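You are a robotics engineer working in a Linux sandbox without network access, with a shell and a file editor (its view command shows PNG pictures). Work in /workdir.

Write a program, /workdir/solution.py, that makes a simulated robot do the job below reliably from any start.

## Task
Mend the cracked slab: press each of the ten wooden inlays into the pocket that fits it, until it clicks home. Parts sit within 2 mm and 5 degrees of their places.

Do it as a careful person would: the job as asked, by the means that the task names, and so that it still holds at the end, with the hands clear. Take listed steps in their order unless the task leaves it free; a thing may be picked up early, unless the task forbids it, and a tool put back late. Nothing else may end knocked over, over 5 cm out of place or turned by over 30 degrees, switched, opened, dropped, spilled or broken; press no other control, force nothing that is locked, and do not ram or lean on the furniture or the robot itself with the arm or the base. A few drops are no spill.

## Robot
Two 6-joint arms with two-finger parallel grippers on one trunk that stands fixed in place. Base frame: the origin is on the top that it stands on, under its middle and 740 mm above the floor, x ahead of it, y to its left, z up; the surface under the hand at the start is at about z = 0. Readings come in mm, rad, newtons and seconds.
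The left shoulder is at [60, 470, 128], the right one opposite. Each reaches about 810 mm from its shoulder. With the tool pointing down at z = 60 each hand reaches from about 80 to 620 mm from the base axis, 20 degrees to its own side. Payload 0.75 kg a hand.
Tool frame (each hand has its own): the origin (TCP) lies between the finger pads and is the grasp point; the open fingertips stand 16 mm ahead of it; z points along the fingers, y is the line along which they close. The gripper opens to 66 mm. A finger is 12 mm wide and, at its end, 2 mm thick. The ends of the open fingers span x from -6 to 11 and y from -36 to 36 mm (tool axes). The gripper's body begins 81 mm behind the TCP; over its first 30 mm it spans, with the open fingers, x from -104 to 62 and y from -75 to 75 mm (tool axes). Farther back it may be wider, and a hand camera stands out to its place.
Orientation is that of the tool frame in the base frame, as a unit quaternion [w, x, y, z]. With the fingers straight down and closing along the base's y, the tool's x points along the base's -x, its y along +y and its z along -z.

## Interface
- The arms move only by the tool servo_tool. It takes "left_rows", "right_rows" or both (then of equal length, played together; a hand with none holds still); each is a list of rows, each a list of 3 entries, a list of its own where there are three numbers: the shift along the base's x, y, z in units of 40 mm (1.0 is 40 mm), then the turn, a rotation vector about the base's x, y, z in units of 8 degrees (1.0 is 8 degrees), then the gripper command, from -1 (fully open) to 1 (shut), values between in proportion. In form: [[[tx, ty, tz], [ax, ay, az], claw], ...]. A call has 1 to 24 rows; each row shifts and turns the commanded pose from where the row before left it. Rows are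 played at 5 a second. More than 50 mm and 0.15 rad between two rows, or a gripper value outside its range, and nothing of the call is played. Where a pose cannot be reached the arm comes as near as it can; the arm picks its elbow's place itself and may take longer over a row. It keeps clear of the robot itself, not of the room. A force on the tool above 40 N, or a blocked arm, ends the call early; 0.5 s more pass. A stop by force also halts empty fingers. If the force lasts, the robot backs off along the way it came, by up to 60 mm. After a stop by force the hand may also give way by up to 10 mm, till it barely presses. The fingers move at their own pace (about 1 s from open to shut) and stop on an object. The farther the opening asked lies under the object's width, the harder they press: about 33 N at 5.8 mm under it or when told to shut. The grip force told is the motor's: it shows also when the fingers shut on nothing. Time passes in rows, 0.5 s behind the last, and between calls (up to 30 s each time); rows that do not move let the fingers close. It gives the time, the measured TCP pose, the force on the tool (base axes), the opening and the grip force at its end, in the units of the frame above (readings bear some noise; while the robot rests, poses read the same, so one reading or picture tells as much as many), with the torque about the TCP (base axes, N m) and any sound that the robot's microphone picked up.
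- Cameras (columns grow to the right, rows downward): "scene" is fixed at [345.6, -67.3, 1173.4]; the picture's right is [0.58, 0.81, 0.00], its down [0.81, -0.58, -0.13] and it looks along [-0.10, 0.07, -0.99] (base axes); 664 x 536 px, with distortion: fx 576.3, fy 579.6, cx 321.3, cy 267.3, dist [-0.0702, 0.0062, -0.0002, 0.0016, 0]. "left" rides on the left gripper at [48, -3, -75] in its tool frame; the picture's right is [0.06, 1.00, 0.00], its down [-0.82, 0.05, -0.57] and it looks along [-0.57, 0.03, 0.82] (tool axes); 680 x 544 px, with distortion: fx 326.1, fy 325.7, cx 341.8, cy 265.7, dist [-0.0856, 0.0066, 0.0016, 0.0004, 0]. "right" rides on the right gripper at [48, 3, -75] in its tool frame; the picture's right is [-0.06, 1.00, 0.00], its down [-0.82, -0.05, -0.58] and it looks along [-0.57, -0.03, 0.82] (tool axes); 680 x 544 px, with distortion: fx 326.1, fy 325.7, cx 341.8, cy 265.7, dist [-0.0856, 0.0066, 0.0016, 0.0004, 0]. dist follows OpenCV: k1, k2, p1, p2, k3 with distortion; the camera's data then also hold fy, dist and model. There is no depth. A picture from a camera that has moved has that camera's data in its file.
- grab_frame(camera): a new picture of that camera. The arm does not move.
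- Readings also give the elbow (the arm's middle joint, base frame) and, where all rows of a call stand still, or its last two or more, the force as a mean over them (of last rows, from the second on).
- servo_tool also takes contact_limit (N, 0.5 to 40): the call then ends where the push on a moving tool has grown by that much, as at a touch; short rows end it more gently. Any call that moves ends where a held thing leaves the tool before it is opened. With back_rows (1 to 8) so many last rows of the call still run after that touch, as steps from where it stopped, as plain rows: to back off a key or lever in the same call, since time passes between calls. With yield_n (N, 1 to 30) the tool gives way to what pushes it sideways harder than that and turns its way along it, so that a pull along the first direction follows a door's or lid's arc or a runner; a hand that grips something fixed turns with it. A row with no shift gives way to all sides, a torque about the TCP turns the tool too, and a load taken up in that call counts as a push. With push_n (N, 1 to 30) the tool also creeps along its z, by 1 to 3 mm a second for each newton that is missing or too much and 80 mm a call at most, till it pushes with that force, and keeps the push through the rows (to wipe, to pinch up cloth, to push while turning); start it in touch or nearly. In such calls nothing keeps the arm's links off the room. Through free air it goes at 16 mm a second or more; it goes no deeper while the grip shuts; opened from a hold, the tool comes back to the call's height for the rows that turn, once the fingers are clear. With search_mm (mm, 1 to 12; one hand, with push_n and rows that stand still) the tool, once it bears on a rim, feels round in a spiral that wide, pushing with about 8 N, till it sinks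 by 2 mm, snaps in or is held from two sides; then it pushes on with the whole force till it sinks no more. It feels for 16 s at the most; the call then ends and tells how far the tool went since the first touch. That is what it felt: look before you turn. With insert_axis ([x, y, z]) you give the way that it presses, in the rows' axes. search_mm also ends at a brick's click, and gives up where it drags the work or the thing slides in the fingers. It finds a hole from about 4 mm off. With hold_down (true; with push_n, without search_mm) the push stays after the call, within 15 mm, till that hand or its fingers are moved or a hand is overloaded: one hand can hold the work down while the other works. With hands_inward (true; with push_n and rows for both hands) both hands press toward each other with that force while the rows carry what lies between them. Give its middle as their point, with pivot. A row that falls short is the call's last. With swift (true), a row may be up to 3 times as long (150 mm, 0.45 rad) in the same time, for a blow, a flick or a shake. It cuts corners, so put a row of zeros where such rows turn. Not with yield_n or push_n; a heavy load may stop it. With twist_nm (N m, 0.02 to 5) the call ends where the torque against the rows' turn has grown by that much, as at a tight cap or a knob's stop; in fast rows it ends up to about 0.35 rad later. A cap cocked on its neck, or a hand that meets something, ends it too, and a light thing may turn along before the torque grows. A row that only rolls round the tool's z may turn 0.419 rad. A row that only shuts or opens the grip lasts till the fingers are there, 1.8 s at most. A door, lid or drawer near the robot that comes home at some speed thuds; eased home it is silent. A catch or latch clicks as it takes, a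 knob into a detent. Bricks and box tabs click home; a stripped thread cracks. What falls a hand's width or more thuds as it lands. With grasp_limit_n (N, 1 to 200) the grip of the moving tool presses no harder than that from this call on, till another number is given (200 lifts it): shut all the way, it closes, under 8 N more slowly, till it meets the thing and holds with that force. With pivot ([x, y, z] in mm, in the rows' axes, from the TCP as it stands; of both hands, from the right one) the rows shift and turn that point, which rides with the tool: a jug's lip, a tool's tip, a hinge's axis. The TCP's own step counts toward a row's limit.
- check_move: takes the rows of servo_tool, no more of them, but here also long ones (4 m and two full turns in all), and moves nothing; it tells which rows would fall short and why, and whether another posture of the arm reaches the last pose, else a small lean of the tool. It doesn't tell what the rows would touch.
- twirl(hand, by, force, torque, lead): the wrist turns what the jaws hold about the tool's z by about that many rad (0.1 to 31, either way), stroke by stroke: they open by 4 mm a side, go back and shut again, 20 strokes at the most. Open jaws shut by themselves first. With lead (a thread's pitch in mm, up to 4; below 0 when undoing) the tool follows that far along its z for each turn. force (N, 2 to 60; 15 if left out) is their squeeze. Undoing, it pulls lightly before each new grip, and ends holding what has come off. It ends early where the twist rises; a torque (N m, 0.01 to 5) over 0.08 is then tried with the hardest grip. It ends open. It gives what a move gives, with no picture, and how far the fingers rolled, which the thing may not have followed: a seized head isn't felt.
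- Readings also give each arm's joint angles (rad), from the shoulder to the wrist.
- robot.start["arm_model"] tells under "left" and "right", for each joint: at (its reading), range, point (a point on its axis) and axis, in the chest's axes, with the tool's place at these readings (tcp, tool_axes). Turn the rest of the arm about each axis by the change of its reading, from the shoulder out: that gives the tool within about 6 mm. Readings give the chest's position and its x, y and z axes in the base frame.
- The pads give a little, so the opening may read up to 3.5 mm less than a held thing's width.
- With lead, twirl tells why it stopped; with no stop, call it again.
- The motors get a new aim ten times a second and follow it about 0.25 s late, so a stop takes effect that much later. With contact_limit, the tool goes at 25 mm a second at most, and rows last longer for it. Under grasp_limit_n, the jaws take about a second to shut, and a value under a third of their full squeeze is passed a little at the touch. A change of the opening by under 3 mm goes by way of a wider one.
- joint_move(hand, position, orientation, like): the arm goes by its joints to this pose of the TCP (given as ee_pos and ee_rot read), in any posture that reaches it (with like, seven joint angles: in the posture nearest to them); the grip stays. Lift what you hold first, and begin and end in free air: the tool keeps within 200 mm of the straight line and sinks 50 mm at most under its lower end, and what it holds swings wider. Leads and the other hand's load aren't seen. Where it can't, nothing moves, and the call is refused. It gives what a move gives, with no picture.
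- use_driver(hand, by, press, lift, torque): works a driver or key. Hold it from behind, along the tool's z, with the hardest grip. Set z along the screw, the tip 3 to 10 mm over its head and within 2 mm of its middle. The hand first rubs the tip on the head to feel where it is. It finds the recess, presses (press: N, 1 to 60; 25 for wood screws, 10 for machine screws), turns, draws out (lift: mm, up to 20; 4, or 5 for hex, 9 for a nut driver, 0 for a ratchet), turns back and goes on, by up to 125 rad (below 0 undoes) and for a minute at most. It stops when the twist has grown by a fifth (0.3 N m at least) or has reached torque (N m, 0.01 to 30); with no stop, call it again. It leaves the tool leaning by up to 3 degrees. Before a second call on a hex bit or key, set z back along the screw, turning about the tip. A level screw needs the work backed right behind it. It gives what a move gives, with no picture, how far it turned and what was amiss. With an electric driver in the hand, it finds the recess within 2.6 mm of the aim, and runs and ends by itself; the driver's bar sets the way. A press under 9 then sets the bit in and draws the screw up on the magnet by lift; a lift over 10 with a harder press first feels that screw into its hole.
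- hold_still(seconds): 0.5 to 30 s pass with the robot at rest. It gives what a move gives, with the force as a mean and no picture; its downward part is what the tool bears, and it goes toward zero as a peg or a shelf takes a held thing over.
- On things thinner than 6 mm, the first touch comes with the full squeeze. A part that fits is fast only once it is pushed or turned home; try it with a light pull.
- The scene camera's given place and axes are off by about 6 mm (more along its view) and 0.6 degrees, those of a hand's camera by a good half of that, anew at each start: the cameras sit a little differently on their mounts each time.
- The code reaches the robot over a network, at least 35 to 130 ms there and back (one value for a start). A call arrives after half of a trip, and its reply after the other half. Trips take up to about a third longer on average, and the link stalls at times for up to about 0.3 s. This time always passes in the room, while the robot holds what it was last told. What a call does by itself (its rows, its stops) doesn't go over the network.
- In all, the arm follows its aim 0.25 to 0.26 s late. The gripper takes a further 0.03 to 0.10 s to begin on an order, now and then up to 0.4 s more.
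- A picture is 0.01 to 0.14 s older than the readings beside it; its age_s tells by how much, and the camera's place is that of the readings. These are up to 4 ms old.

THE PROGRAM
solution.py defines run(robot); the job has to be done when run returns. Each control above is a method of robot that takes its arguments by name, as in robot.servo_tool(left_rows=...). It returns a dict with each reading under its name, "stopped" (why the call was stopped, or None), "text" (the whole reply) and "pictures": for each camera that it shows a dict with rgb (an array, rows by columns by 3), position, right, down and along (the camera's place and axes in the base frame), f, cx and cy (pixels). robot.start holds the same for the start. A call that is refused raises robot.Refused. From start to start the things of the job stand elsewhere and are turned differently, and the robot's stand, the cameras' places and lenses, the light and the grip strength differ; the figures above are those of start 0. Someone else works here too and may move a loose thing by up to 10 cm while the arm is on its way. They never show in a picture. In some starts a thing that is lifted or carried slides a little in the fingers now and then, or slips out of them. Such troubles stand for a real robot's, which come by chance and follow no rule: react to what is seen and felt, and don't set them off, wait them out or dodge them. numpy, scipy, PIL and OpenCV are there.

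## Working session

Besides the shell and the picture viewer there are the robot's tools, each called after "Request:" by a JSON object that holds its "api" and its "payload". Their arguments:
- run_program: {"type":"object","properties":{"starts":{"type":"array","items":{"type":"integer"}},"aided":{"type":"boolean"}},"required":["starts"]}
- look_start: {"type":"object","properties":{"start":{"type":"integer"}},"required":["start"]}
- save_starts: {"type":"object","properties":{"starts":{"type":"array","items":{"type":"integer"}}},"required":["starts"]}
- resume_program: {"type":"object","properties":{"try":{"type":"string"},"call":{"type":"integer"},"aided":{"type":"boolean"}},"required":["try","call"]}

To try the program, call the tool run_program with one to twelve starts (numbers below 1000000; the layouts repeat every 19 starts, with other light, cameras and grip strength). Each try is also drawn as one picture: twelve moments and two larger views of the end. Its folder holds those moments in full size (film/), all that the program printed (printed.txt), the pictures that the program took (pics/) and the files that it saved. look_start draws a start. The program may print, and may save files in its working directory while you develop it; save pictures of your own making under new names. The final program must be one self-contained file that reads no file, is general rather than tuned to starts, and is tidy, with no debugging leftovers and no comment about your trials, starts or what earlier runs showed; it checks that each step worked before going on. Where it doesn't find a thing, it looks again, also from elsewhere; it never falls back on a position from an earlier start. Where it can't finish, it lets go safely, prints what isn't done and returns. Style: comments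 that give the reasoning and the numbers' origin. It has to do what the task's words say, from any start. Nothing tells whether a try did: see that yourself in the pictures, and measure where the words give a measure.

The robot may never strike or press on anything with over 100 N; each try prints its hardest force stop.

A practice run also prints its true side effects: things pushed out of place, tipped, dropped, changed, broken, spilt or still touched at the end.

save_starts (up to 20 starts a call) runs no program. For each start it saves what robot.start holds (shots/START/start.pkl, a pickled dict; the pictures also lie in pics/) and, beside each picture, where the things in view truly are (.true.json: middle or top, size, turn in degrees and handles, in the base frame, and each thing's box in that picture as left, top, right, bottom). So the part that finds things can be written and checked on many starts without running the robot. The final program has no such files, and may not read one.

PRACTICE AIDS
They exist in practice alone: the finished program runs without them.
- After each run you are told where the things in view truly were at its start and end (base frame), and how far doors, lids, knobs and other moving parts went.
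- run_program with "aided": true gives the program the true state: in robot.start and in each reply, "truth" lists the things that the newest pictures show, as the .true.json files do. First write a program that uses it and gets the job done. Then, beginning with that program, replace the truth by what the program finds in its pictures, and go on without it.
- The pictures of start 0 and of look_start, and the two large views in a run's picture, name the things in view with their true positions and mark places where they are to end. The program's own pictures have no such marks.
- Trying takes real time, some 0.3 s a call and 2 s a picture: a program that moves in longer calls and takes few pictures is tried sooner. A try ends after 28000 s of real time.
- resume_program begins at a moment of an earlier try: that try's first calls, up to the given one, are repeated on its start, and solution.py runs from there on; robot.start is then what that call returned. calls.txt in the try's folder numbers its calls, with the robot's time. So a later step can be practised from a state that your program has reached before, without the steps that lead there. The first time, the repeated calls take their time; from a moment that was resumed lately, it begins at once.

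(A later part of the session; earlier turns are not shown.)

```bash
cd /workdir; sed -n 290,560p job.py; cat clumsy.py dev_solution.py clumsy_solution.py devlog.py
```

```text
            return hides(fingers, points, np.zeros(3), 1.2) | behind_slab(view, self.room.relief, points)

        def fitted(mm, degrees, guesses, reach):
            cov = carried(pads) @ spread(mm, degrees) @ carried(pads).T
            # From so near, the chamfer is two lines, and tells a tilt to 4 degrees at best.
            return fit_inlay(view, kind, prior, cov, guesses, mix, reach, hidden, 0 * view.blocked, swing > 10)

        pitch = np.clip(swing / 3, 0.3, 3)
        if mix == GREENER:
            fit = fitted((2, 0.7, 2), (1, pitch, 2), guesses, 6)
        else:
            fit = fitted(0.05, 0.1, None, 1.5)
            say('  still %.2f %d' % (fit.share, fit.count))
            if fit.share < 0.85:
                slid = fitted((2, 0.2, 2), (0.3, pitch, 0.3), guesses, 4)
                fit = slid if slid.share > 0.82 and slid.count > 1.15 * fit.count else fit
        record(self, 'held', arm, view, kind=kind, prior=prior, mix=mix, slide=slide, swing=swing, over_table=mix == GREENER, fit=fit, filled=self.room.filled)
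        say('  held %.2f %d' % (fit.share, fit.count), six(inv(prior) @ fit.T) / U)
        if fit.share < 0.68 or np.linalg.norm((fit.T @ pads - prior @ pads)[:3, 3]) > slide:
            return False
        arm.held.T = arm.mount @ fit.T
        return True

    # -- setting down and pressing in

    def let_go(self, arm):
        arm.held = None
        arm.stay(1, grip=min(arm.opening + RELEASE, OPEN))
        arm.withdraw(backed(arm.tool, 32))

    def set_down(self, arm):
        room, held = self.room, arm.held
        place = plan_set_down(room, arm, held.kind, held.T)
        if place is None:
            raise Trouble(f"no room to set the {held.kind.name} down")
        planned = place @ inv(held.T)
        self.travel(arm, shifted(planned, (0, 0, 18)))
        self.fit_held(arm, arm.look(), GREENER, slide=9, swing=36)
        tool = place @ inv(held.T)
        if np.linalg.norm(gap(tool, planned)[3:]) > 10 * DEG:
            raise Trouble(f"the {held.kind.name} has swung in the fingers")
        arm.go(shifted(tool, (0, 0, 2)), speed=4)
        arm.push(4, 3)
        say('  set down', six(place) / U, gap(arm.tool, tool) / U, arm.force)
        room.add(Piece(held.kind, lowered(held.kind, squared(held.kind, arm.tool @ held.T), room.relief)))
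        self.let_go(arm)

    def fit_pocket(self, arm, view, kind):
        """The slab's pose as this camera sees it, near one pocket."""
        room, pocket = self.room, pose((*kind.pocket, 0))
        if arm.held:
            view.blocked = view.blocked | SHAPES[kind].cover(view, inv(arm.mount) @ arm.held.T, 4)
        nearby = poses_round(steps(9, 1.5), steps(9, 1.5), yaw=(-2, 0, 2))
        guesses = inv(view.camera) @ room.slab @ pocket @ nearby @ inv(pocket)
        fit = fit_slab(view, room.slab, room.filled, spread(3, 1), guesses)
        say('  slab %.2f %d' % (fit.share, fit.count), gap(view.camera @ fit.T @ pocket, room.slab @ pocket) / U)
        if fit.share < 0.5:
            raise Trouble("the slab is not where it was")
        room.slab = level(view.camera @ fit.T, SLAB_TOP)
        return view.camera @ fit.T

    def insert(self, arm, place):
        """Bring the held inlay over its pocket by sight, lower it and press it in."""
        kind = arm.held.kind
        slab = self.room.slab
        # Its ends, too, should be within 0.5 mm.
        yaw = 3 * DEG if kind.round else 0.5 / (kind.length / 2)
        tolerance = np.r_[0.7, 0.7, 1.5, DEG, DEG, yaw]

        def tool_at(height):
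            return slab @ pose((0, 0, height)) @ place @ inv(arm.held.T)

        def offset():
            return six(inv(slab @ place) @ arm.tool @ arm.held.T)

        def engaged():
            # On the rim the soft arm may read as much as 3 mm deep.
            return arm.clicked or offset()[2] < -5

        def measure():
            view = arm.look()
            if not (self.fit_held(arm, view, ANY_CHANGE, slide=2) and well_held(arm.held)):
                raise Trouble(f"the {kind.name} has slid in the fingers")
            return self.fit_pocket(arm, view, kind)

        self.attempt = tool_at(0)
        self.travel(arm, tool_at(24))
        slab = measure()
        for _ in range(3):
            arm.go(tool_at(4), speed=8)
            slab = measure()
            arm.settle(tool_at(3), tolerance, 6)
            say('  hover', offset() / U)
            arm.go(tool_at(-8), speed=2.5)
            say('  down', offset() / U, arm.force)
            if not engaged():    # friction may hold it half-way in
                arm.push(3, 6)
            if not engaged():    # it stands on the rim, and has to feel its way
                arm.push(2, 12, search_mm=4)
                say('  searched', offset() / U)
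            if engaged():
                arm.press((12, 12, 20))
                if arm.clicked:
                    return
                # Instead of sinking, it may have slid or swung in the fingers.
                # But one that lies upside down can't click, and is judged once let go.
                seen = self.fit_held(arm, arm.look(), ANY_CHANGE, slide=8, swing=24)
                if (seen or kind in self.room.upset) and offset()[2] < -7 and np.linalg.norm(offset()[3:5]) < 5 * DEG:
                    return
                say('  no click', offset() / U)
                break
            arm.withdraw(tool_at(12))
        raise Trouble(f"the {kind.name} does not go into its pocket")

    def seat(self, arm, place):
        kind = arm.held.kind
        self.insert(arm, place)
        self.room.started.append(kind)
        self.count_click(arm, kind)
        self.let_go(arm)

    def count_click(self, arm, kind):
        if arm.clicked:
            self.room.started.remove(kind)
            self.room.seated.append(kind)

    def press_home(self, kind):
        """Press with the shut fingertips on an inlay that stands in its pocket but has not clicked."""
        room = self.room
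        arm, tool = plan_touch(room, apply(room.slab @ seat(kind), (0, 0, INLAY_HEIGHT)), TIP, self.shunned)
        if tool is None:
            raise Trouble(f"the {kind.name} is out of reach")
        self.attempt = tool
        self.travel(arm, backed(tool, 40), OPEN)
        view = arm.look()
        home = self.fit_pocket(arm, view, kind) @ seat(kind)
        fit = fit_in_pocket(view, kind, home, room.relief)
        seen = view.camera @ fit.T
        off = six(inv(home) @ seen)
        say('press home', kind.name, '%.2f %d' % (fit.share, fit.count), off / U)
        record(self, 'proud', arm, view, kind=kind, home=home, fit=fit, filled=room.filled)
        well_in = off[2] < POCKET_DEPTH - 1 and np.linalg.norm(off[3:5]) < 10 * DEG
        if fit.share > 0.5 and well_in and self.presses[kind] < 3:
            # The middle first; then its ends in turn, beginning with the higher one.
            along = (0, -1, 1)[self.presses[kind]] * np.sign(off[4]) * (kind.length - kind.width) / 3
            self.presses[kind] += 1
            tool = shifted(tool, apply(seen, (along, 0, INLAY_HEIGHT)) - apply(tool, TIP))
            arm.clicked = False
            arm.go(shifted(tool, (0, 0, 8)), grip=2, speed=8)
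            arm.settle(shifted(tool, (0, 0, 7)), PRESS_TOLERANCE, 4)
            arm.go(shifted(tool, (0, 0, -3)), speed=3)
            arm.press((12, 20, 30))
            self.count_click(arm, kind)
            arm.withdraw(shifted(arm.tool, (0, 0, 25)))
            return
        # It has to be put in anew. One that goes down to the floor without a click is upside down.
        room.started.remove(kind)
        self.presses[kind] = 0
        if fit.share <= 0.5:
            room.fallen[kind], self.sought = home[:3, 3], False
        else:
            room.add(Piece(kind, home @ FLIP if off[2] < 2.5 and kind in room.upset else seen))

    def deliver(self, arm):
        room, held = self.room, arm.held
        place, cost = plan_seating(room, arm, held.kind, held.T, self.shunned)
        say('deliver', held.kind.name, '%.1f' % cost, apply(inv(held.T), finger_points(0)[:8])[:, 2].min().round(1))
        if well_held(held) and cost < relay_cost(room, held.kind) and not room.obstructed(held):
            self.seat(arm, place)
        else:
            self.set_down(arm)

    # -- the main loop

    def step(self):
        room = self.room
        for arm in self.arms:
            if arm.held:
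                return self.deliver(arm)
        if room.lost and not (self.sought and (room.loose or room.started)):
            return self.hunt()
        if room.started:
            return self.press_home(room.started[0])
        for piece in room.loose:
            if piece.kind in room.filled:
                piece.kind = min(room.missing, key=lambda kind: abs(kind.length - piece.kind.length))
                piece.sharp = False
        # What lies on the slab comes first, for it is in the way.
        grasp = (self.choose([piece for piece in room.loose if not piece.plain])
                 or self.choose([piece for piece in room.loose if not room.obstructed(piece)]))
        if grasp is None:    # perhaps what was seen is no inlay: find them anew
            room.loose = [piece for piece in room.loose if not piece.plain]
            raise Trouble("no inlay is within reach")
        say('pick', grasp.piece.kind.name, grasp.arm.side, '%.1f' % grasp.cost, grasp.piece.middle, 'call', self.robot.n)
        self.pick(grasp)

    def recover(self):
        """After a mishap: free the hands of what they don't hold, and take stock."""
        room = self.room
        for arm in self.arms:
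            if arm in self.parked:
                continue
            arm.stay(3)
            if arm.held and arm.clicked:
                room.seated.append(arm.held.kind)
            elif arm.held and arm.empty:
                room.fallen[arm.held.kind], self.sought = arm.tool[:3, 3], False
            elif arm.held:    # it will be set down and grasped anew
                arm.held.sharp = False
                arm.withdraw(shifted(arm.tool, (0, 0, 20)))
                continue
            self.let_go(arm)
        self.survey()

    def work(self):
        """Take step after step; a mishap is followed by taking stock, up to a limit."""
        action, mishaps = self.prepare, 0
        if self.room.loose: action = self.step  # dev
        for _ in range(150):
            try:
                checkpoint(self)  # dev
                self.attempt = None
                action()
                action = self.step
            except (Trouble, self.robot.Refused) as trouble:
                print("Trying again:", trouble)
                self.shunned += [] if self.attempt is None else [self.attempt]
                action, mishaps = self.prepare if action == self.prepare else self.recover, mishaps + 1
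            self.heed_pops()
            if len(self.room.seated) == len(KINDS) or mishaps > 20:
                return

    def heed_pops(self):
        """The inlay that was nearest to the hand when a catch popped has to be pressed again."""
        room = self.room
        for arm in self.arms:
            while arm.popped_at:
                place = np.r_[arm.popped_at.pop()[:2], SLAB_TOP]
                nearest = min(room.inlays, key=lambda piece: piece.distance(place), default=None)
                if nearest and nearest.kind in room.seated and nearest.distance(place) < 20:
                    room.seated.remove(nearest.kind)
                    room.started.append(nearest.kind)

    def put_down_here(self, arm):
        for _ in range(3):    # a push goes 80 mm at most
            arm.push(24, 3)
        self.let_go(arm)

    def finish(self):
        for arm in self.arms:
            for action in (self.set_down, self.put_down_here, self.park):
                if arm.held or action == self.park:
                    try:
                        action(arm)
                    except (Trouble, self.robot.Refused) as trouble:
                        print("While clearing the hands:", trouble)
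        left = [kind.name for kind in KINDS if kind not in self.room.seated]
        print("Not done: " + ", ".join(left) if left else "All ten inlays are home.")


def run(robot):
    job = Job(robot)
    job.work()
    job.finish()
"""practice only: lets go of some inlays on the way, to exercise the recovery"""
import sys; sys.path.insert(0,'/workdir')
from job import *
import devlog
class Clumsy(Job):
    def deliver(self, arm):
        k=arm.held.kind; rnd=self.rnd; room=self.room
        if k not in self.to_drop or not arm.held.sharp: return super().deliver(arm)
        self.to_drop.remove(k)
        for _ in range(200):
            how=rnd.choice(['slab','edge','table'],p=[.5,.25,.25])
            x={'slab':rnd.uniform(-70,70),'edge':rnd.choice([-1,1])*rnd.uniform(88,108),'table':rnd.uniform(-200,200)}[how]
            p=apply(room.slab,(x,rnd.uniform(-330,330) if how=='table' else rnd.uniform(-200,200),0))
            if how=='table' and room.clearance(np.r_[p[:2],0],[])<20: continue
            lean=rnd.choice([0,1])*rnd.uniform(-1,1,2)*28*DEG
            T=pose((*p[:2],room.cruise+rnd.uniform(0,12)+k.length/2*abs(lean[1])),(0,0,rnd.uniform(-3,3)))@pose(turn=(*lean,0))
            tool=T@inv(arm.held.T); v=np.r_[unit(rnd.normal(size=2))*25,0]
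            if all(room.effort(arm,t[None])[0]<3 and arm.joints_for(t) is not None and cheapest(arm,t[None],[0])[1]<1 for t in (shifted(tool,-v),shifted(tool,2*v))): break
        self.travel(arm,shifted(tool,-v))
        held,arm.held=arm.held,None
        arm.go(shifted(tool,2*v),grip=arm.opening+14,speed=25); arm.stay(1,grip=0); arm.held=held
        say('DROP',k.name,how,p,lean/DEG)
        raise Trouble('dropped on purpose')
def run(robot,n=4):
    job=Clumsy(devlog.Spy(robot)); job.rnd=np.random.default_rng(int(abs(robot.start['left_ee_pos'][0])*1000+abs(robot.start['right_ee_pos'][1])*10))
    job.to_drop=[KINDS[i] for i in job.rnd.choice(10,n,replace=False)]
    job.work(); job.finish()
import sys; sys.path.insert(0,'/workdir')
import job, devlog
def run(robot):
    job.run(devlog.Spy(robot))
import sys; sys.path.insert(0,'/workdir')
import clumsy
def run(robot):
    clumsy.run(robot)
import pickle,time,numpy as np,copy,os,sys,zlib
np.set_printoptions(precision=1,suppress=True,linewidth=200)
class Spy:
    """logs every call, appending to log.pkl"""
    def __init__(s,robot,n=0):
        s.r=robot; s.start=robot.start; s.Refused=robot.Refused; s.n=n; s.f=open('log.pkl','wb'); pickle.dump((n,'start',{},robot.start),s.f)
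    def __getattr__(s,name):
        f=getattr(s.r,name)
        def call(**kw):
            r=f(**kw); s.n+=1
            pickle.dump((s.n,name,kw,r),s.f); s.f.flush()
            extra=[l for l in r['text'].split('\n') if l.startswith('heard') or 'short' in l or 'reach' in l]
            if extra or r['stopped']: print('    #%d'%s.n,r.get('clock'),r['stopped'] or '',extra)
            return r
        return call
def read_log(d):
    out=[]
    with open(d+'/log.pkl','rb') as f:
        while True:
            try: out.append(pickle.load(f))
            except EOFError: return out
def draw(v,*things,name=None,zoom=1):
    import cv2
    from vis import apply
    im=cv2.resize(v.rgb[...,::-1].astype('u1'),None,fx=zoom,fy=zoom,interpolation=cv2.INTER_CUBIC)
    for (T,e),c in zip(things,[(0,0,255),(255,255,0),(0,255,0),(255,0,255)]*3):
        px=v.project(apply(T,e.at))
        for p in px[v.shows(px)]: cv2.circle(im,(round((p[0]+.5)*zoom-.5),round((p[1]+.5)*zoom-.5)),0 if zoom<2 else 1,c,-1)
    if name: cv2.imwrite(name,im)
    return im
def say(*a): print(*a,flush=True)
SAVE=True
def checkpoint(job):
    if not SAVE: return
    r=job.robot; job.robot=None
    for a in job.arms: a.robot=None
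    with open('states.pkl','ab') as f: pickle.dump((r.n,pickle.dumps(job)),f)
    attach(job,r)
def attach(job,r):
    job.robot=r
    for a in job.arms: a.robot=r
def states(d):
    out={}
    with open(d+'/states.pkl','rb') as f:
        while True:
            try: n,b=pickle.load(f); out[n]=b
            except EOFError: return out
def record(job,what,arm,view,**kw):
    with open('records.pkl','ab') as f:
        pickle.dump(dict(n=job.robot.n,what=what,side=arm.side if arm else 'scene',opening=arm and arm.opening,mount=arm and arm.mount,camera=view.camera,slab=job.room.slab,seated=list(job.room.seated),borders=job.room.borders,**kw),f)
def records(d,what=None):
    from vis import View,inv,apply,finger_solids
    pics={n:r['pictures'] for n,name,kw,r in read_log(d) if name=='grab_frame'}
    with open(d+'/records.pkl','rb') as f:
        while True:
            try: r=pickle.load(f)
            except EOFError: return
            if what and r['what'] not in what: continue
            v=View(pics[r['n']][r['side']]); v.camera=r['camera']
            if r['side']!='scene': v.blocked=v.cover([apply(inv(r['mount']),s) for s in finger_solids(r['opening'])],5)
            r['view']=v; yield r
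class Replay:
    class Refused(Exception): pass
    def __init__(s,d): s.log=read_log(d); s.start=s.log[0][3]; s.n=s.log[0][0]; s.i=0
    def __getattr__(s,name):
        def call(**kw):
            s.i+=1; s.n+=1; assert s.log[s.i][1]==name,(s.n,name); return s.log[s.i][3]
        return call
def resume(robot,d,n,at=None):
    """the job as it stood at call n of that try"""
    job=pickle.loads(states('/workdir/runs/'+d)[n]); attach(job,Spy(robot,n)); return job
```

```bash
cd /workdir; ls runs/023_start115; grep -n -E "DROP|Trying|hunt|identify|pick|deliver" runs/023_start115/printed.txt | head -120 | cut -c1-170
```

```text
calls.txt
film
film.png
log.pkl
pics
printed.txt
records.pkl
solution.py
states.pkl
12:pick butterfly 64 left 0.0 [215.7 550.   11. ] call 21
13:Trying again: the inlay is not where it was
16:pick butterfly 64 left 0.0 [391.6 368.7  11. ] call 28
22:DROP butterfly 72 slab [284.3 118.5  30. ] [0. 0.]
23:Trying again: dropped on purpose
28:hunt [275.6 151.9]
29:  identify butterfly 72 0.99 249 green 0.50 [274.5 150.3  41.1  -1.3  -1.5  91.9]
30:  identify butterfly 40 0.77 127 green 0.63 [277.2 167.5  42.1  51.6  26.8  93.5]
31:  identify butterfly 56 0.69 132 green 0.60 [278.5 159.2  38.5  70.3  66.   68.3]
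32:  identify butterfly 48 0.79 154 green 0.52 [286.2 162.6  40.4  41.3  49.5 101. ]
33:  identify butterfly 80 0.69 176 green 0.43 [271.2 146.4  41.1  -0.5  -1.6  91.3]
34:  identify butterfly 88 0.76 219 green 0.40 [272.1 147.3  44.2 -13.3  11.6  80. ]
35:  identify round 22 0.83 119 green 0.58 [276.7 168.5  51.4  34.7  52.2  89.9]
36:  identify round 30 0.74 106 green 0.52 [274.9 173.9  51.8  35.9  51.6  92.3]
37:  identify round 16 0.79 114 green 0.74 [287.2 183.1  33.8  44.5  33.2  77.3]
38:hunt [479.2 109. ]
40:hunt [483.4 -29.6]
42:hunt [ 98.2 129.3]
44:  identify butterfly 72 0.96 241 green 0.06 [276.5 150.8  41.7   0.7  -0.2  92. ]
45:pick butterfly 72 left 9.2 [276.5 150.8  41.7] call 55
50:deliver butterfly 72 0.2 14.5
52:Trying again: stopped in row 10 (left hand): the held thing left the tool; the commanded pose is now the measured one
57:hunt [275.9 169.8]
58:  identify butterfly 72 0.97 245 green 0.57 [275.6 165.5  42.2  62.   68.3  82.2]
59:  identify butterfly 40 0.95 123 green 0.82 [288.4 186.7  29.4  50.8  30.4 101.2]
60:  identify butterfly 56 0.73 140 green 0.67 [273.1 173.3  43.1  64.8  76.2  78.6]
61:  identify butterfly 48 0.86 165 green 0.74 [279.6 179.7  43.8  19.8  51.3  46.6]
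62:  identify butterfly 88 0.77 198 green 0.49 [278.9 171.1  35.3  62.7  71.7  80.5]
63:  identify round 22 0.92 110 green 0.56 [295.9 142.5  26.4  48.9  43.3 116.7]
64:  identify butterfly 72 0.71 192 green 0.06 [218.7  78.6  44.3  63.   60.9  72.3]
65:pick butterfly 72 left 42.8 [218.7  78.6  44.3] call 72
70:Trying again: the fingers missed the butterfly 72
73:pick butterfly 72 left 41.7 [218.8  78.5  44.4] call 83
78:Trying again: the fingers missed the butterfly 72
81:pick butterfly 72 left 52.5 [220.3  81.   39.1] call 94
83:pick butterfly 64 left 0.0 [222.1 592.   11. ] call 96
89:deliver butterfly 64 0.0 14.9
92:Trying again: the butterfly 64 has slid in the fingers
95:deliver butterfly 64 0.0 14.9
97:Trying again: the butterfly 64 has swung in the fingers
100:deliver butterfly 64 0.0 13.1
104:pick butterfly 64 left 0.0 [260.  450.1  11. ] call 123
110:deliver butterfly 64 0.0 13.4
113:Trying again: the butterfly 64 has slid in the fingers
116:deliver butterfly 64 6.0 13.4
120:pick butterfly 64 left 0.0 [260.  449.9  11. ] call 146
126:deliver butterfly 64 6.0 14.1
129:Trying again: the butterfly 64 has slid in the fingers
132:deliver butterfly 64 6.0 14.1
136:pick butterfly 64 left 0.0 [259.8 451.6  11. ] call 167
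142:deliver butterfly 64 6.0 14.1
145:Trying again: the butterfly 64 has slid in the fingers
148:deliver butterfly 64 12.0 14.1
152:pick butterfly 64 left 0.0 [260.6 450.3  11. ] call 191
158:deliver butterfly 64 12.0 13.8
162:pick butterfly 64 left 0.0 [260.4 450.   11. ] call 205
168:deliver butterfly 64 12.0 14.2
172:pick butterfly 64 left 0.0 [258.7 451.9  11. ] call 220
178:deliver butterfly 64 12.0 13.7
182:pick butterfly 64 left 0.0 [260.9 449.8  11. ] call 235
188:deliver butterfly 64 12.0 14.2
192:pick butterfly 64 left 0.0 [260.3 449.2  11. ] call 249
198:deliver butterfly 64 12.0 13.8
202:pick butterfly 64 left 0.0 [261.2 451.   11. ] call 263
208:deliver butterfly 64 12.0 13.9
212:pick butterfly 64 left 0.0 [259.7 450.3  11. ] call 277
218:deliver butterfly 64 11.7 18.4
222:pick butterfly 64 left 0.0 [259.6 451.4  11. ] call 291
228:deliver butterfly 64 12.0 13.9
230:Trying again: stopped in row 9 (left hand): the held thing left the tool; the commanded pose is now the measured one
235:hunt [254.  453.2]
237:pick butterfly 64 left 0.0 [255.2 451.1  10.1] call 309
243:deliver butterfly 64 12.0 14.2
247:pick butterfly 64 left 0.0 [259.4 450.2  11. ] call 324
253:deliver butterfly 64 12.0 14.4
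257:pick butterfly 64 left 0.0 [258.7 450.7  11. ] call 338
263:deliver butterfly 64 12.0 13.6
267:pick butterfly 64 left 0.0 [259.9 449.2  11. ] call 353
273:deliver butterfly 64 12.0 13.1
277:pick butterfly 64 left 0.0 [260.3 450.5  11. ] call 368
283:deliver butterfly 64 12.0 13.3
287:pick butterfly 64 left 0.0 [259.7 450.   11. ] call 382
293:deliver butterfly 64 12.0 14.5
297:pick butterfly 64 left 0.0 [260.4 450.3  11. ] call 396
303:deliver butterfly 64 12.0 15.0
307:pick butterfly 64 left 0.0 [261.1 450.5  11. ] call 410
313:deliver butterfly 64 12.0 12.7
317:pick butterfly 64 left 0.0 [259.3 450.9  11. ] call 425
323:deliver butterfly 64 12.0 14.2
327:pick butterfly 64 left 0.0 [259.1 449.6  11. ] call 440
333:deliver butterfly 64 12.0 13.7
337:pick butterfly 64 left 0.0 [258.3 450.2  11. ] call 455
343:deliver butterfly 64 12.0 14.1
347:pick butterfly 64 left 0.0 [259.8 449.   11. ] call 470
353:deliver butterfly 64 12.0 13.3
357:pick butterfly 64 left 0.0 [260.6 449.8  11. ] call 484
363:deliver butterfly 64 12.0 13.1
366:Trying again: stopped in row 1 (left hand): the held thing left the tool; the commanded pose is now the measured one
371:hunt [257.4 455.6]
373:pick butterfly 64 left 0.0 [258.7 453.2   9.8] call 503
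379:deliver butterfly 64 12.0 14.7
383:pick butterfly 64 left 0.0 [260.3 449.6  11. ] call 518
389:deliver butterfly 64 12.0 13.1
393:pick butterfly 64 left 0.0 [259.7 450.1  11. ] call 532
399:deliver butterfly 64 12.0 14.2
403:pick butterfly 64 left 0.0 [260.5 449.7  11. ] call 546
409:deliver butterfly 64 12.0 13.0
413:pick butterfly 64 left 0.0 [259.3 450.1  11. ] call 560
419:deliver butterfly 64 12.0 13.6
423:pick butterfly 64 left 0.0 [259.9 450.2  11. ] call 574
429:deliver butterfly 64 12.0 14.5
433:pick butterfly 64 left 0.0 [260.5 449.9  11. ] call 588
439:deliver butterfly 64 12.0 14.2
443:pick butterfly 64 left 0.0 [261.1 450.7  11. ] call 602
449:deliver butterfly 64 12.0 14.2
453:pick butterfly 64 left 0.0 [261.2 451.3  11. ] call 616
459:deliver butterfly 64 12.0 13.3
461:Trying again: stopped in row 24 (left hand): the held thing left the tool; the commanded pose is now the measured one
466:hunt [256.  450.3]
468:pick butterfly 64 left 0.0 [256.9 448.3  10.2] call 633
```

```bash
cd /workdir; grep -n -E "DROP|Trying|hunt|identify|pick|deliver" runs/023_start120/printed.txt | head -100 | cut -c1-170; cat show.py
```

```text
12:pick butterfly 64 left 0.0 [463.2 242.6  11. ] call 21
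18:deliver butterfly 64 0.0 13.2
31:pick butterfly 48 right 0.0 [ 134.  -155.6   11. ] call 47
37:deliver butterfly 48 0.0 14.0
53:hunt [359.4 201. ]
55:pick round 22 right 0.0 [ 316.7 -383.2   11. ] call 71
61:deliver round 22 0.0 15.0
74:pick butterfly 56 right 0.0 [ 277.7 -455.4   11. ] call 91
80:deliver butterfly 56 0.0 14.6
95:pick round 16 right 0.0 [ 523.8 -303.1   11. ] call 116
101:DROP round 16 slab [ 304.7 -121.2   30. ] [  6.8 -17.1]
102:Trying again: dropped on purpose
107:hunt [ 336.1 -118.5]
108:  identify round 16 0.91 134 green 0.00 [ 336.5 -115.3   29.7   48.7   41.4   85.7]
109:pick round 16 right 30.3 [ 336.5 -115.3   29.7] call 140
113:Trying again: the fingers don't get round the round 16
116:pick butterfly 80 right 0.0 [175.9  22.   11. ] call 156
122:deliver butterfly 80 0.0 13.8
137:pick round 30 right 4.4 [147.9 176.7  11. ] call 179
143:DROP round 30 edge [239.3   0.7  30. ] [-0.  0.]
144:Trying again: dropped on purpose
149:hunt [157.6  39.3]
151:pick round 30 right 0.0 [158.7  37.7  10. ] call 207
157:deliver round 30 0.0 13.9
170:pick butterfly 40 left 9.0 [359.2 199.2  11.1] call 229
176:DROP butterfly 40 table [192.6  35.5  30. ] [8.7 2.3]
177:Trying again: dropped on purpose
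182:hunt [222.4 -34.7]
186:  identify butterfly 40 0.99 160 green 0.00 [221.9 -36.8  10.7 -90.3  -2.6   6.1]
187:pick butterfly 40 right 40.0 [221.9 -36.8  10.7] call 252
192:deliver butterfly 40 inf 8.6
196:pick butterfly 40 right 29.6 [179.4 -28.8   9.6] call 268
201:deliver butterfly 40 6.9 5.1
205:pick butterfly 40 right 0.0 [189.9 -11.9  11. ] call 283
211:deliver butterfly 40 0.0 13.7
250:pick butterfly 40 right 59.9 [ 331.2 -215.6   28.7] call 334
255:deliver butterfly 40 inf 5.1
259:pick butterfly 40 right 19.7 [ 479.4 -292.1   20. ] call 353
264:deliver butterfly 40 8.3 11.1
268:pick butterfly 40 right 0.0 [ 477.  -279.8   11. ] call 366
274:deliver butterfly 40 0.0 13.4
287:pick butterfly 88 right 14.3 [573.  -79.9  11. ] call 387
292:deliver butterfly 88 4.0 10.1
296:pick butterfly 88 left 0.0 [162.1 110.3  11. ] call 401
302:deliver butterfly 88 0.0 14.8
315:Trying again: no inlay is within reach
318:Trying again: no inlay is within reach
321:Trying again: no inlay is within reach
324:Trying again: no inlay is within reach
327:Trying again: no inlay is within reach
330:Trying again: no inlay is within reach
333:Trying again: no inlay is within reach
336:Trying again: no inlay is within reach
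339:Trying again: no inlay is within reach
342:Trying again: no inlay is within reach
345:Trying again: no inlay is within reach
348:Trying again: no inlay is within reach
351:Trying again: no inlay is within reach
354:Trying again: no inlay is within reach
357:Trying again: no inlay is within reach
360:Trying again: no inlay is within reach
363:Trying again: no inlay is within reach
"""show.py run n n n ... : the pictures of these calls (or the next picture after), side by side"""
import sys,cv2
from devlog import *
def mosaic(ims,cols=3,name='v/a.png',scale=1):
    ims=[cv2.resize(i,(int(680*scale),int(544*scale)),interpolation=cv2.INTER_AREA) for i in ims]
    cols=min(cols,len(ims))
    while len(ims)%cols: ims.append(ims[0]*0)
    cv2.imwrite(name,np.vstack([np.hstack(ims[i:i+cols]) for i in range(0,len(ims),cols)]))
if __name__=='__main__':
    ims=[]
    for a in sys.argv[1:]:
        if not a.isdigit(): P={n:r['pictures'] for n,name,kw,r in read_log('runs/'+a) if name=='grab_frame'}; continue
        n=min(m for m in P if m>=int(a)); (c,p),=P[n].items(); im=np.ascontiguousarray(np.asarray(p['rgb'])[...,::-1]); cv2.putText(im,str(n),(5,20),0,.7,(255,255,255),2); ims.append(im)
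    mosaic(ims,scale=0.8)
```

```bash
cd /workdir; sed -n 20,150p runs/023_start115/printed.txt | cut -c1-170; python show.py 023_start115 46 54 70 75 85 95
```

```text
  shut 14.3 12.5
  held 1.00 121 [-1.1 -0.   0.   0.1 -0.5  0.5]
DROP butterfly 72 slab [284.3 118.5  30. ] [0. 0.]
Trying again: dropped on purpose
  scene slab 0.89 [-0.   0.  -0.2  0.   0.  -0. ]
survey [('b40', 164, 308), ('r30', 98, 129), ('b48', 113, -52), ('b80', 479, 109), ('r16', 483, -30), ('r22', 440, -244), ('b56', 375, -352), ('b88', 279, -427), ('b64', 
  scene slab 0.89 [-0.   0.1 -0.3  0.  -0.   0. ]
survey [('b40', 164, 308), ('r30', 98, 129), ('b48', 113, -52), ('b80', 479, 109), ('r16', 483, -30), ('r22', 440, -244), ('b56', 375, -352), ('b88', 279, -427), ('b64', 
hunt [275.6 151.9]
  identify butterfly 72 0.99 249 green 0.50 [274.5 150.3  41.1  -1.3  -1.5  91.9]
  identify butterfly 40 0.77 127 green 0.63 [277.2 167.5  42.1  51.6  26.8  93.5]
  identify butterfly 56 0.69 132 green 0.60 [278.5 159.2  38.5  70.3  66.   68.3]
  identify butterfly 48 0.79 154 green 0.52 [286.2 162.6  40.4  41.3  49.5 101. ]
  identify butterfly 80 0.69 176 green 0.43 [271.2 146.4  41.1  -0.5  -1.6  91.3]
  identify butterfly 88 0.76 219 green 0.40 [272.1 147.3  44.2 -13.3  11.6  80. ]
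  identify round 22 0.83 119 green 0.58 [276.7 168.5  51.4  34.7  52.2  89.9]
  identify round 30 0.74 106 green 0.52 [274.9 173.9  51.8  35.9  51.6  92.3]
  identify round 16 0.79 114 green 0.74 [287.2 183.1  33.8  44.5  33.2  77.3]
hunt [479.2 109. ]
  examine butterfly 80 0.99 254 [ 0.6 -0.4 -2.  -0.3 -0.9 -0.4]
hunt [483.4 -29.6]
  examine round 16 1.00 148 [ 0.  -0.  -1.   0.5 -1.2  0. ]
hunt [ 98.2 129.3]
  examine round 30 1.00 146 [-0.3  0.1  0.6  0.3 -1.3 -0. ]
  identify butterfly 72 0.96 241 green 0.06 [276.5 150.8  41.7   0.7  -0.2  92. ]
pick butterfly 72 left 9.2 [276.5 150.8  41.7] call 55
  refit 0.98 257 [-2.4  0.5 -2.4  0.9 -0.  -0.1]
  refit 0.90 234 [-0.   0.2  0.3  0.6 -0.1  0. ]
      settled 1 [-0.2 -0.7 -0.4 -0.2  0.3 -0.2]
  shut 15.1 12.5
deliver butterfly 72 0.2 14.5
    #64 137.7 stopped in row 10 (left hand): the held thing left the tool; the commanded pose is now the measured one []
Trying again: stopped in row 10 (left hand): the held thing left the tool; the commanded pose is now the measured one
  scene slab 0.89 [-0.1  0.1 -0.5  0.  -0.   0. ]
survey [('b40', 164, 308), ('b40', 113, -52), ('r22', 440, -244), ('b56', 375, -352), ('b88', 279, -427), ('b64', 222, 592), ('b80', 480, 108), ('r16', 486, -30), ('r30',
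  scene slab 0.89 [-0.   0.1 -0.3  0.  -0.  -0. ]
survey [('b40', 164, 308), ('b48', 113, -52), ('r22', 440, -244), ('b56', 375, -352), ('b88', 279, -427), ('b64', 222, 592), ('b80', 480, 108), ('r16', 486, -30), ('r30',
hunt [275.9 169.8]
  identify butterfly 72 0.97 245 green 0.57 [275.6 165.5  42.2  62.   68.3  82.2]
  identify butterfly 40 0.95 123 green 0.82 [288.4 186.7  29.4  50.8  30.4 101.2]
  identify butterfly 56 0.73 140 green 0.67 [273.1 173.3  43.1  64.8  76.2  78.6]
  identify butterfly 48 0.86 165 green 0.74 [279.6 179.7  43.8  19.8  51.3  46.6]
  identify butterfly 88 0.77 198 green 0.49 [278.9 171.1  35.3  62.7  71.7  80.5]
  identify round 22 0.92 110 green 0.56 [295.9 142.5  26.4  48.9  43.3 116.7]
  identify butterfly 72 0.71 192 green 0.06 [218.7  78.6  44.3  63.   60.9  72.3]
pick butterfly 72 left 42.8 [218.7  78.6  44.3] call 72
  refit 0.68 139 [-0.5  0.5  3.1  0.1 -0.   0.2]
  refit 0.65 161 [ 0.6 -0.5 -3.  -1.2 -2.5 -0.3]
      settled 0 [ 1.  -1.6  0.5 -0.2  0.   0.2]
  shut 0.0 22.0
Trying again: the fingers missed the butterfly 72
  scene slab 0.90 [-0.   0.1 -0.2  0.  -0.  -0. ]
survey [('b40', 163, 309), ('b48', 113, -52), ('r22', 440, -244), ('b56', 375, -352), ('b88', 279, -427), ('b64', 222, 592), ('b80', 480, 108), ('r16', 486, -30), ('r30',
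pick butterfly 72 left 41.7 [218.8  78.5  44.4] call 83
  refit 0.85 173 [ 1.7  1.  -2.7  2.1 -3.6 -0.8]
  refit 0.75 153 [-0.2  1.4 -2.6 -0.2 -3.3 -0. ]
      settled 0 [ 0.4 -1.1 -0.4 -0.1 -0.1  0.2]
  shut 0.0 22.0
Trying again: the fingers missed the butterfly 72
  scene slab 0.90 [-0.1  0.1 -0.4  0.  -0.   0. ]
survey [('b40', 163, 309), ('b48', 113, -52), ('r22', 440, -244), ('b56', 375, -352), ('b88', 280, -427), ('b64', 222, 592), ('b80', 480, 108), ('r16', 486, -30), ('r30',
pick butterfly 72 left 52.5 [220.3  81.   39.1] call 94
  refit 0.88 161 [ 11.3  -3.4 -13.8  -7.9  -2.6  -2.7]
pick butterfly 64 left 0.0 [222.1 592.   11. ] call 96
  examine butterfly 64 0.87 237 [ 0.5  0.2 -0.3  0.9 -0.3 -1.5]
  refit 0.94 222 [-0.4  0.1  0.3  0.2  0.8 -0. ]
      settled 0 [ 0.1  0.9 -0.9  0.1 -0.1 -0.4]
  shut 12.9 11.2
  held 0.99 106 [ 0.6  0.  -0.4  0.1 -0.5 -0.1]
deliver butterfly 64 0.0 14.9
  still 0.40 43
  held 0.40 43 [-0.  0.  0. -0. -0. -0.]
Trying again: the butterfly 64 has slid in the fingers
  scene slab 0.90 [ 0.   0.  -0.1  0.1 -0.  -0. ]
survey [('b40', 164, 308), ('b40', 113, -52), ('r22', 440, -244), ('b56', 375, -352), ('b88', 279, -428), ('b80', 480, 108), ('r16', 486, -30), ('r30', 101, 127), ('b72',
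deliver butterfly 64 0.0 14.9
  held 0.96 123 [-4.4  0.4  1.1  0.8 13.7 -0.3]
Trying again: the butterfly 64 has swung in the fingers
  scene slab 0.89 [-0.   0.  -0.1  0.  -0.   0. ]
survey [('b40', 163, 309), ('b48', 113, -52), ('r22', 440, -244), ('b56', 375, -352), ('b88', 280, -427), ('b80', 480, 108), ('r16', 486, -30), ('r30', 101, 127), ('b72',
deliver butterfly 64 0.0 13.1
  held 1.00 128 [-0.1 -0.1  0.  -0.1 -0.  -0.1]
      push 3 [259.8 449.9  30.2] [-0.2 -1.2  8.6] False
  set down [260. 450.   0.   0.   0.  80.] [ 0.   0.1 -0.4 -0.1 -0.1  0.4] [-0.2 -1.2  8.6]
pick butterfly 64 left 0.0 [260.  450.1  11. ] call 123
  examine butterfly 64 0.90 246 [ 0.4  0.4 -0.9  1.1  0.3 -0.3]
  refit 0.96 260 [ 0.3  0.1  0.9  0.7  0.  -0.1]
      settled 0 [-0.3  1.3  0.9  0.1 -0.1  0.3]
  shut 12.9 11.2
  held 1.00 107 [ 0.1  0.1  1.1  0.2 -0.6 -0. ]
deliver butterfly 64 0.0 13.4
  still 0.35 39
  held 0.35 39 [ 0.  -0.1 -0.   0.  -0.1  0.2]
Trying again: the butterfly 64 has slid in the fingers
  scene slab 0.89 [-0.1  0.1 -0.3  0.  -0.  -0. ]
survey [('b40', 163, 309), ('b48', 113, -52), ('r22', 440, -244), ('b56', 375, -352), ('b88', 279, -427), ('b80', 480, 108), ('r16', 486, -30), ('r30', 101, 127), ('b72',
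deliver butterfly 64 6.0 13.4
  held 1.00 81 [ 3.  -0.2  0.5 -0.7 -8.8 -0.6]
      push 3 [264.2 451.4  28.3] [-4.9  0.   9.2] False
  set down [260. 450.   0.   0.   0.  20.] [-0.1  0.  -0.3 -0.2 -0.2  0.7] [-4.9  0.   9.2]
pick butterfly 64 left 0.0 [260.  449.9  11. ] call 146
  examine butterfly 64 0.95 224 [-0.2  0.3 -0.6  2.6 -0.3 -0. ]
  refit 0.96 260 [ 0.3 -0.5  0.6  0.4 -0.7 -0.1]
      settled 0 [ 0.6 -0.9  0.  -0.1  0.1 -0.5]
  shut 12.9 11.2
  held 1.00 107 [ 0.9  0.1  0.3  0.3 -0.8 -0.1]
deliver butterfly 64 6.0 14.1
  still 0.41 44
  held 0.41 44 [-0. -0. -0. -0.  0.  0.]
Trying again: the butterfly 64 has slid in the fingers
  scene slab 0.90 [-0.  -0.1 -0.5  0.  -0.   0. ]
survey [('b40', 164, 308), ('b40', 114, -52), ('r22', 440, -244), ('b56', 375, -352), ('b88', 280, -426), ('b80', 480, 108), ('r16', 486, -30), ('r30', 101, 127), ('b72',
deliver butterfly 64 6.0 14.1
  held 1.00 129 [-3.2  0.1 -0.1  0.1  8.2  0. ]
      push 3 [258.7 451.1  30.3] [-5.4 -0.5  5.9] False
  set down [ 260.  450.    0.   -0.   -0. -160.] [-0.2  1.6 -0.5  0.  -0.   0.3] [-5.4 -0.5  5.9]
pick butterfly 64 left 0.0 [259.8 451.6  11. ] call 167
  examine butterfly 64 0.94 258 [-0.9 -0.4 -1.3 -2.5  3.  -0.6]
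  refit 0.94 222 [ 0.6  0.8  1.3  0.9 -0.3 -0.1]
      settled 0 [-0.1 -1.1 -0.1  0.1 -0.  -0.1]
  shut 12.9 11.2
  held 1.00 109 [-0.2  0.1  0.3  0.1 -0.7 -0.1]
deliver butterfly 64 6.0 14.1
  still 0.38 41
  held 0.38 41 [ 0.  -0.1 -0.   0.  -0.   0.1]
Trying again: the butterfly 64 has slid in the fingers
  scene slab 0.90 [-0.   0.1 -0.3  0.  -0.   0. ]
survey [('b40', 164, 308), ('b48', 113, -52), ('r22', 440, -244), ('b56', 375, -352), ('b88', 279, -427), ('b80', 480, 108), ('r16', 486, -30), ('r30', 101, 127), ('b72',
deliver butterfly 64 12.0 14.1
  held 1.00 80 [ 3.5 -0.1  0.2 -0.3 -9.6 -0.1]
      push 3 [265.4 450.3  29.8] [-3.1 -1.5  6.4] False
```

View /workdir/v/a.png

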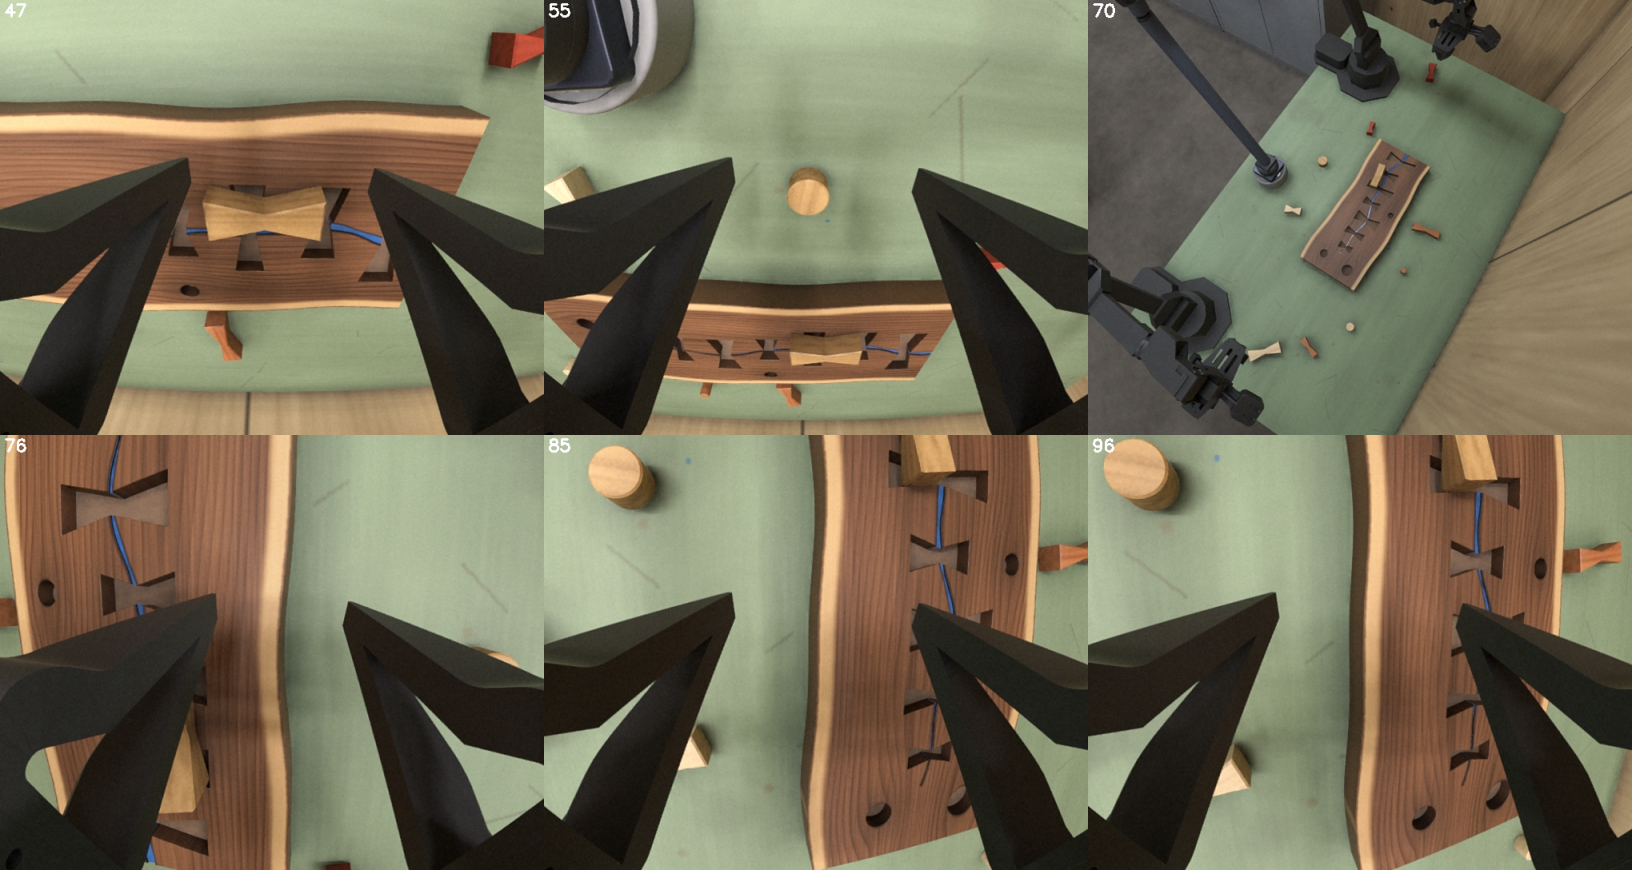

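```bash
cd /workdir; sed -n 100,116p runs/023_start120/printed.txt | cut -c1-200; sed -n 211,256p runs/023_start120/printed.txt | cut -c1-170;  python show.py 023_start120 139 141 143 320 335 337
```

```text
  held 0.99 68 [-1.3  0.2 -1.8  0.4 -0.   0. ]
DROP round 16 slab [ 304.7 -121.2   30. ] [  6.8 -17.1]
Trying again: dropped on purpose
  scene slab 0.90 [ 0.1  0.1 -1.   0.   0.  -0.1]
survey [('b80', 176, 22), ('b88', 573, -80), ('b72', 430, 371), ('r30', 148, 177), ('b40', 359, 199)]
  scene slab 0.90 [-0.1  0.2 -0.9  0.  -0.   0. ]
survey [('b80', 176, 22), ('b88', 573, -80), ('b72', 430, 371), ('r30', 148, 177), ('b40', 359, 199)]
hunt [ 336.1 -118.5]
  identify round 16 0.91 134 green 0.00 [ 336.5 -115.3   29.7   48.7   41.4   85.7]
pick round 16 right 30.3 [ 336.5 -115.3   29.7] call 140
  refit 0.91 135 [-1.4  0.1  0.1 -0.7 -9.1  0.5]
  refit 0.95 140 [-0.3  0.  -2.8 -0.1  6.9  0.3]
      unsettled [-1.6  1.4 -4.6 -0.5  0.2  0.8]
Trying again: the fingers don't get round the round 16
  scene slab 0.91 [-0.1  0.1 -1.1  0.  -0.  -0. ]
survey [('b80', 176, 22), ('b88', 573, -80), ('b72', 430, 371), ('r30', 148, 177), ('b40', 359, 199), ('r16', 335, -115)]
pick butterfly 80 right 0.0 [175.9  22.   11. ] call 156
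deliver butterfly 40 0.0 13.7
  still 0.99 82
  held 0.99 82 [-0.  -0.1 -0.  -0.   0.   0.2]
  slab 0.95 262 [-0.2  0.  -0.5  0.  -0.   0.1]
  still 0.92 76
  held 0.92 76 [ 0.  -0.1 -0.   0.   0.   0.1]
  slab 0.83 181 [-0.1  0.2 -0.2  0.  -0.  -0. ]
      settled 1 [-0.4  0.1 -0.8  0.2  0.2 -0.1]
  hover [ 0.5 -0.2  3.7 -0.2 -0.2  0.1]
  down [ 0.5  0.1 -6.7  0.2 -0.3 -0. ] [-0.7 -1.2  3.7]
      push 12 [ 336.4 -215.4   46.8] [-3.9 -2.3 15.2] False
      push 12 [ 336.4 -215.4   46.9] [-3.  -2.8 13.9] False
      push 20 [ 336.5 -215.2   46.7] [-5.4 -4.4 19.7] False
      push 2 [ 335.6 -215.7   47.5] [-0.2 -1.1 -0.9] False
  still 0.89 67
  held 0.89 67 [ 0.  -0.   0.   0.   0.   0.1]
  slab 0.95 357 [ 0.2  0.  -0.   0.1 -0.1 -0. ]
press home butterfly 40 0.99 113 [-1.3  0.9  1.   2.6  1.6 -0.2]
      settled 0 [ 0.8 -0.3 -2.6  0.1 -0.1 -0.2]
      push 12 [ 333.6 -214.5   55.6] [ 0.2 -0.4 12.8] False
      push 20 [ 333.4 -213.9   55.4] [-3.  -3.5 21.3] False
      push 30 [ 333.5 -213.6   55.3] [-6.3 -6.5 32.1] False
      push 2 [ 330.4 -217.1   55.9] [-1.5 -1.3 -0.2] False
  slab 0.94 352 [ 0.1 -0.  -0.2  0.1 -0.1 -0. ]
press home butterfly 40 0.99 74 [ 1.4  0.1 -0.8  0.3 -7.3 -0.3]
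      settled 1 [ 1.   0.3 -1.1  0.1 -0.   0.2]
      push 12 [ 339.5 -214.6   55.6] [-1.4  0.  14.1] False
      push 20 [ 339.7 -214.3   55.5] [-4.4 -2.5 20.8] False
      push 30 [ 339.6 -214.3   55.2] [-6.  -5.4 33. ] False
      push 2 [ 336.9 -217.4   56.1] [-2.5 -1.   0.3] False
  slab 0.94 349 [ 0.1 -0.1 -0.4  0.1 -0.1  0. ]
press home butterfly 40 0.98 101 [-0.6  1.2 -0.4  3.1  0.3  0. ]
      settled 0 [-0.9 -0.3 -2.2 -0.2 -0.1  0.4]
      push 12 [ 341.6 -215.4   55.5] [-1.  -0.4 13.5] False
      push 20 [ 341.6 -215.2   55.3] [-3.3 -3.4 21.5] False
      push 30 [ 341.7 -215.    55.4] [-5.2 -6.8 32.6] False
      push 2 [ 338.6 -218.4   55.9] [-2.6 -2.   0. ] False
  slab 0.94 355 [ 0.   0.1 -0.3  0.  -0.1  0. ]
press home butterfly 40 0.98 117 [-1.2  0.7  0.5  1.6  1.7  0.3]
pick butterfly 40 right 59.9 [ 331.2 -215.6   28.7] call 334
  refit 0.97 146 [ 0.2  0.6 -0.2  2.8  1.5 -0.2]
  refit 0.91 179 [-0.6 -0.6 -0.1  0.5  2.6  0.1]
      unsettled [ 0.9 -0.6 -1.7  0.1 -0.1 -0.2]
  shut 11.8 7.9
deliver butterfly 40 inf 5.1
  held 0.97 117 [ 2.   0.1  1.  -2.3  1.8  0.7]
```

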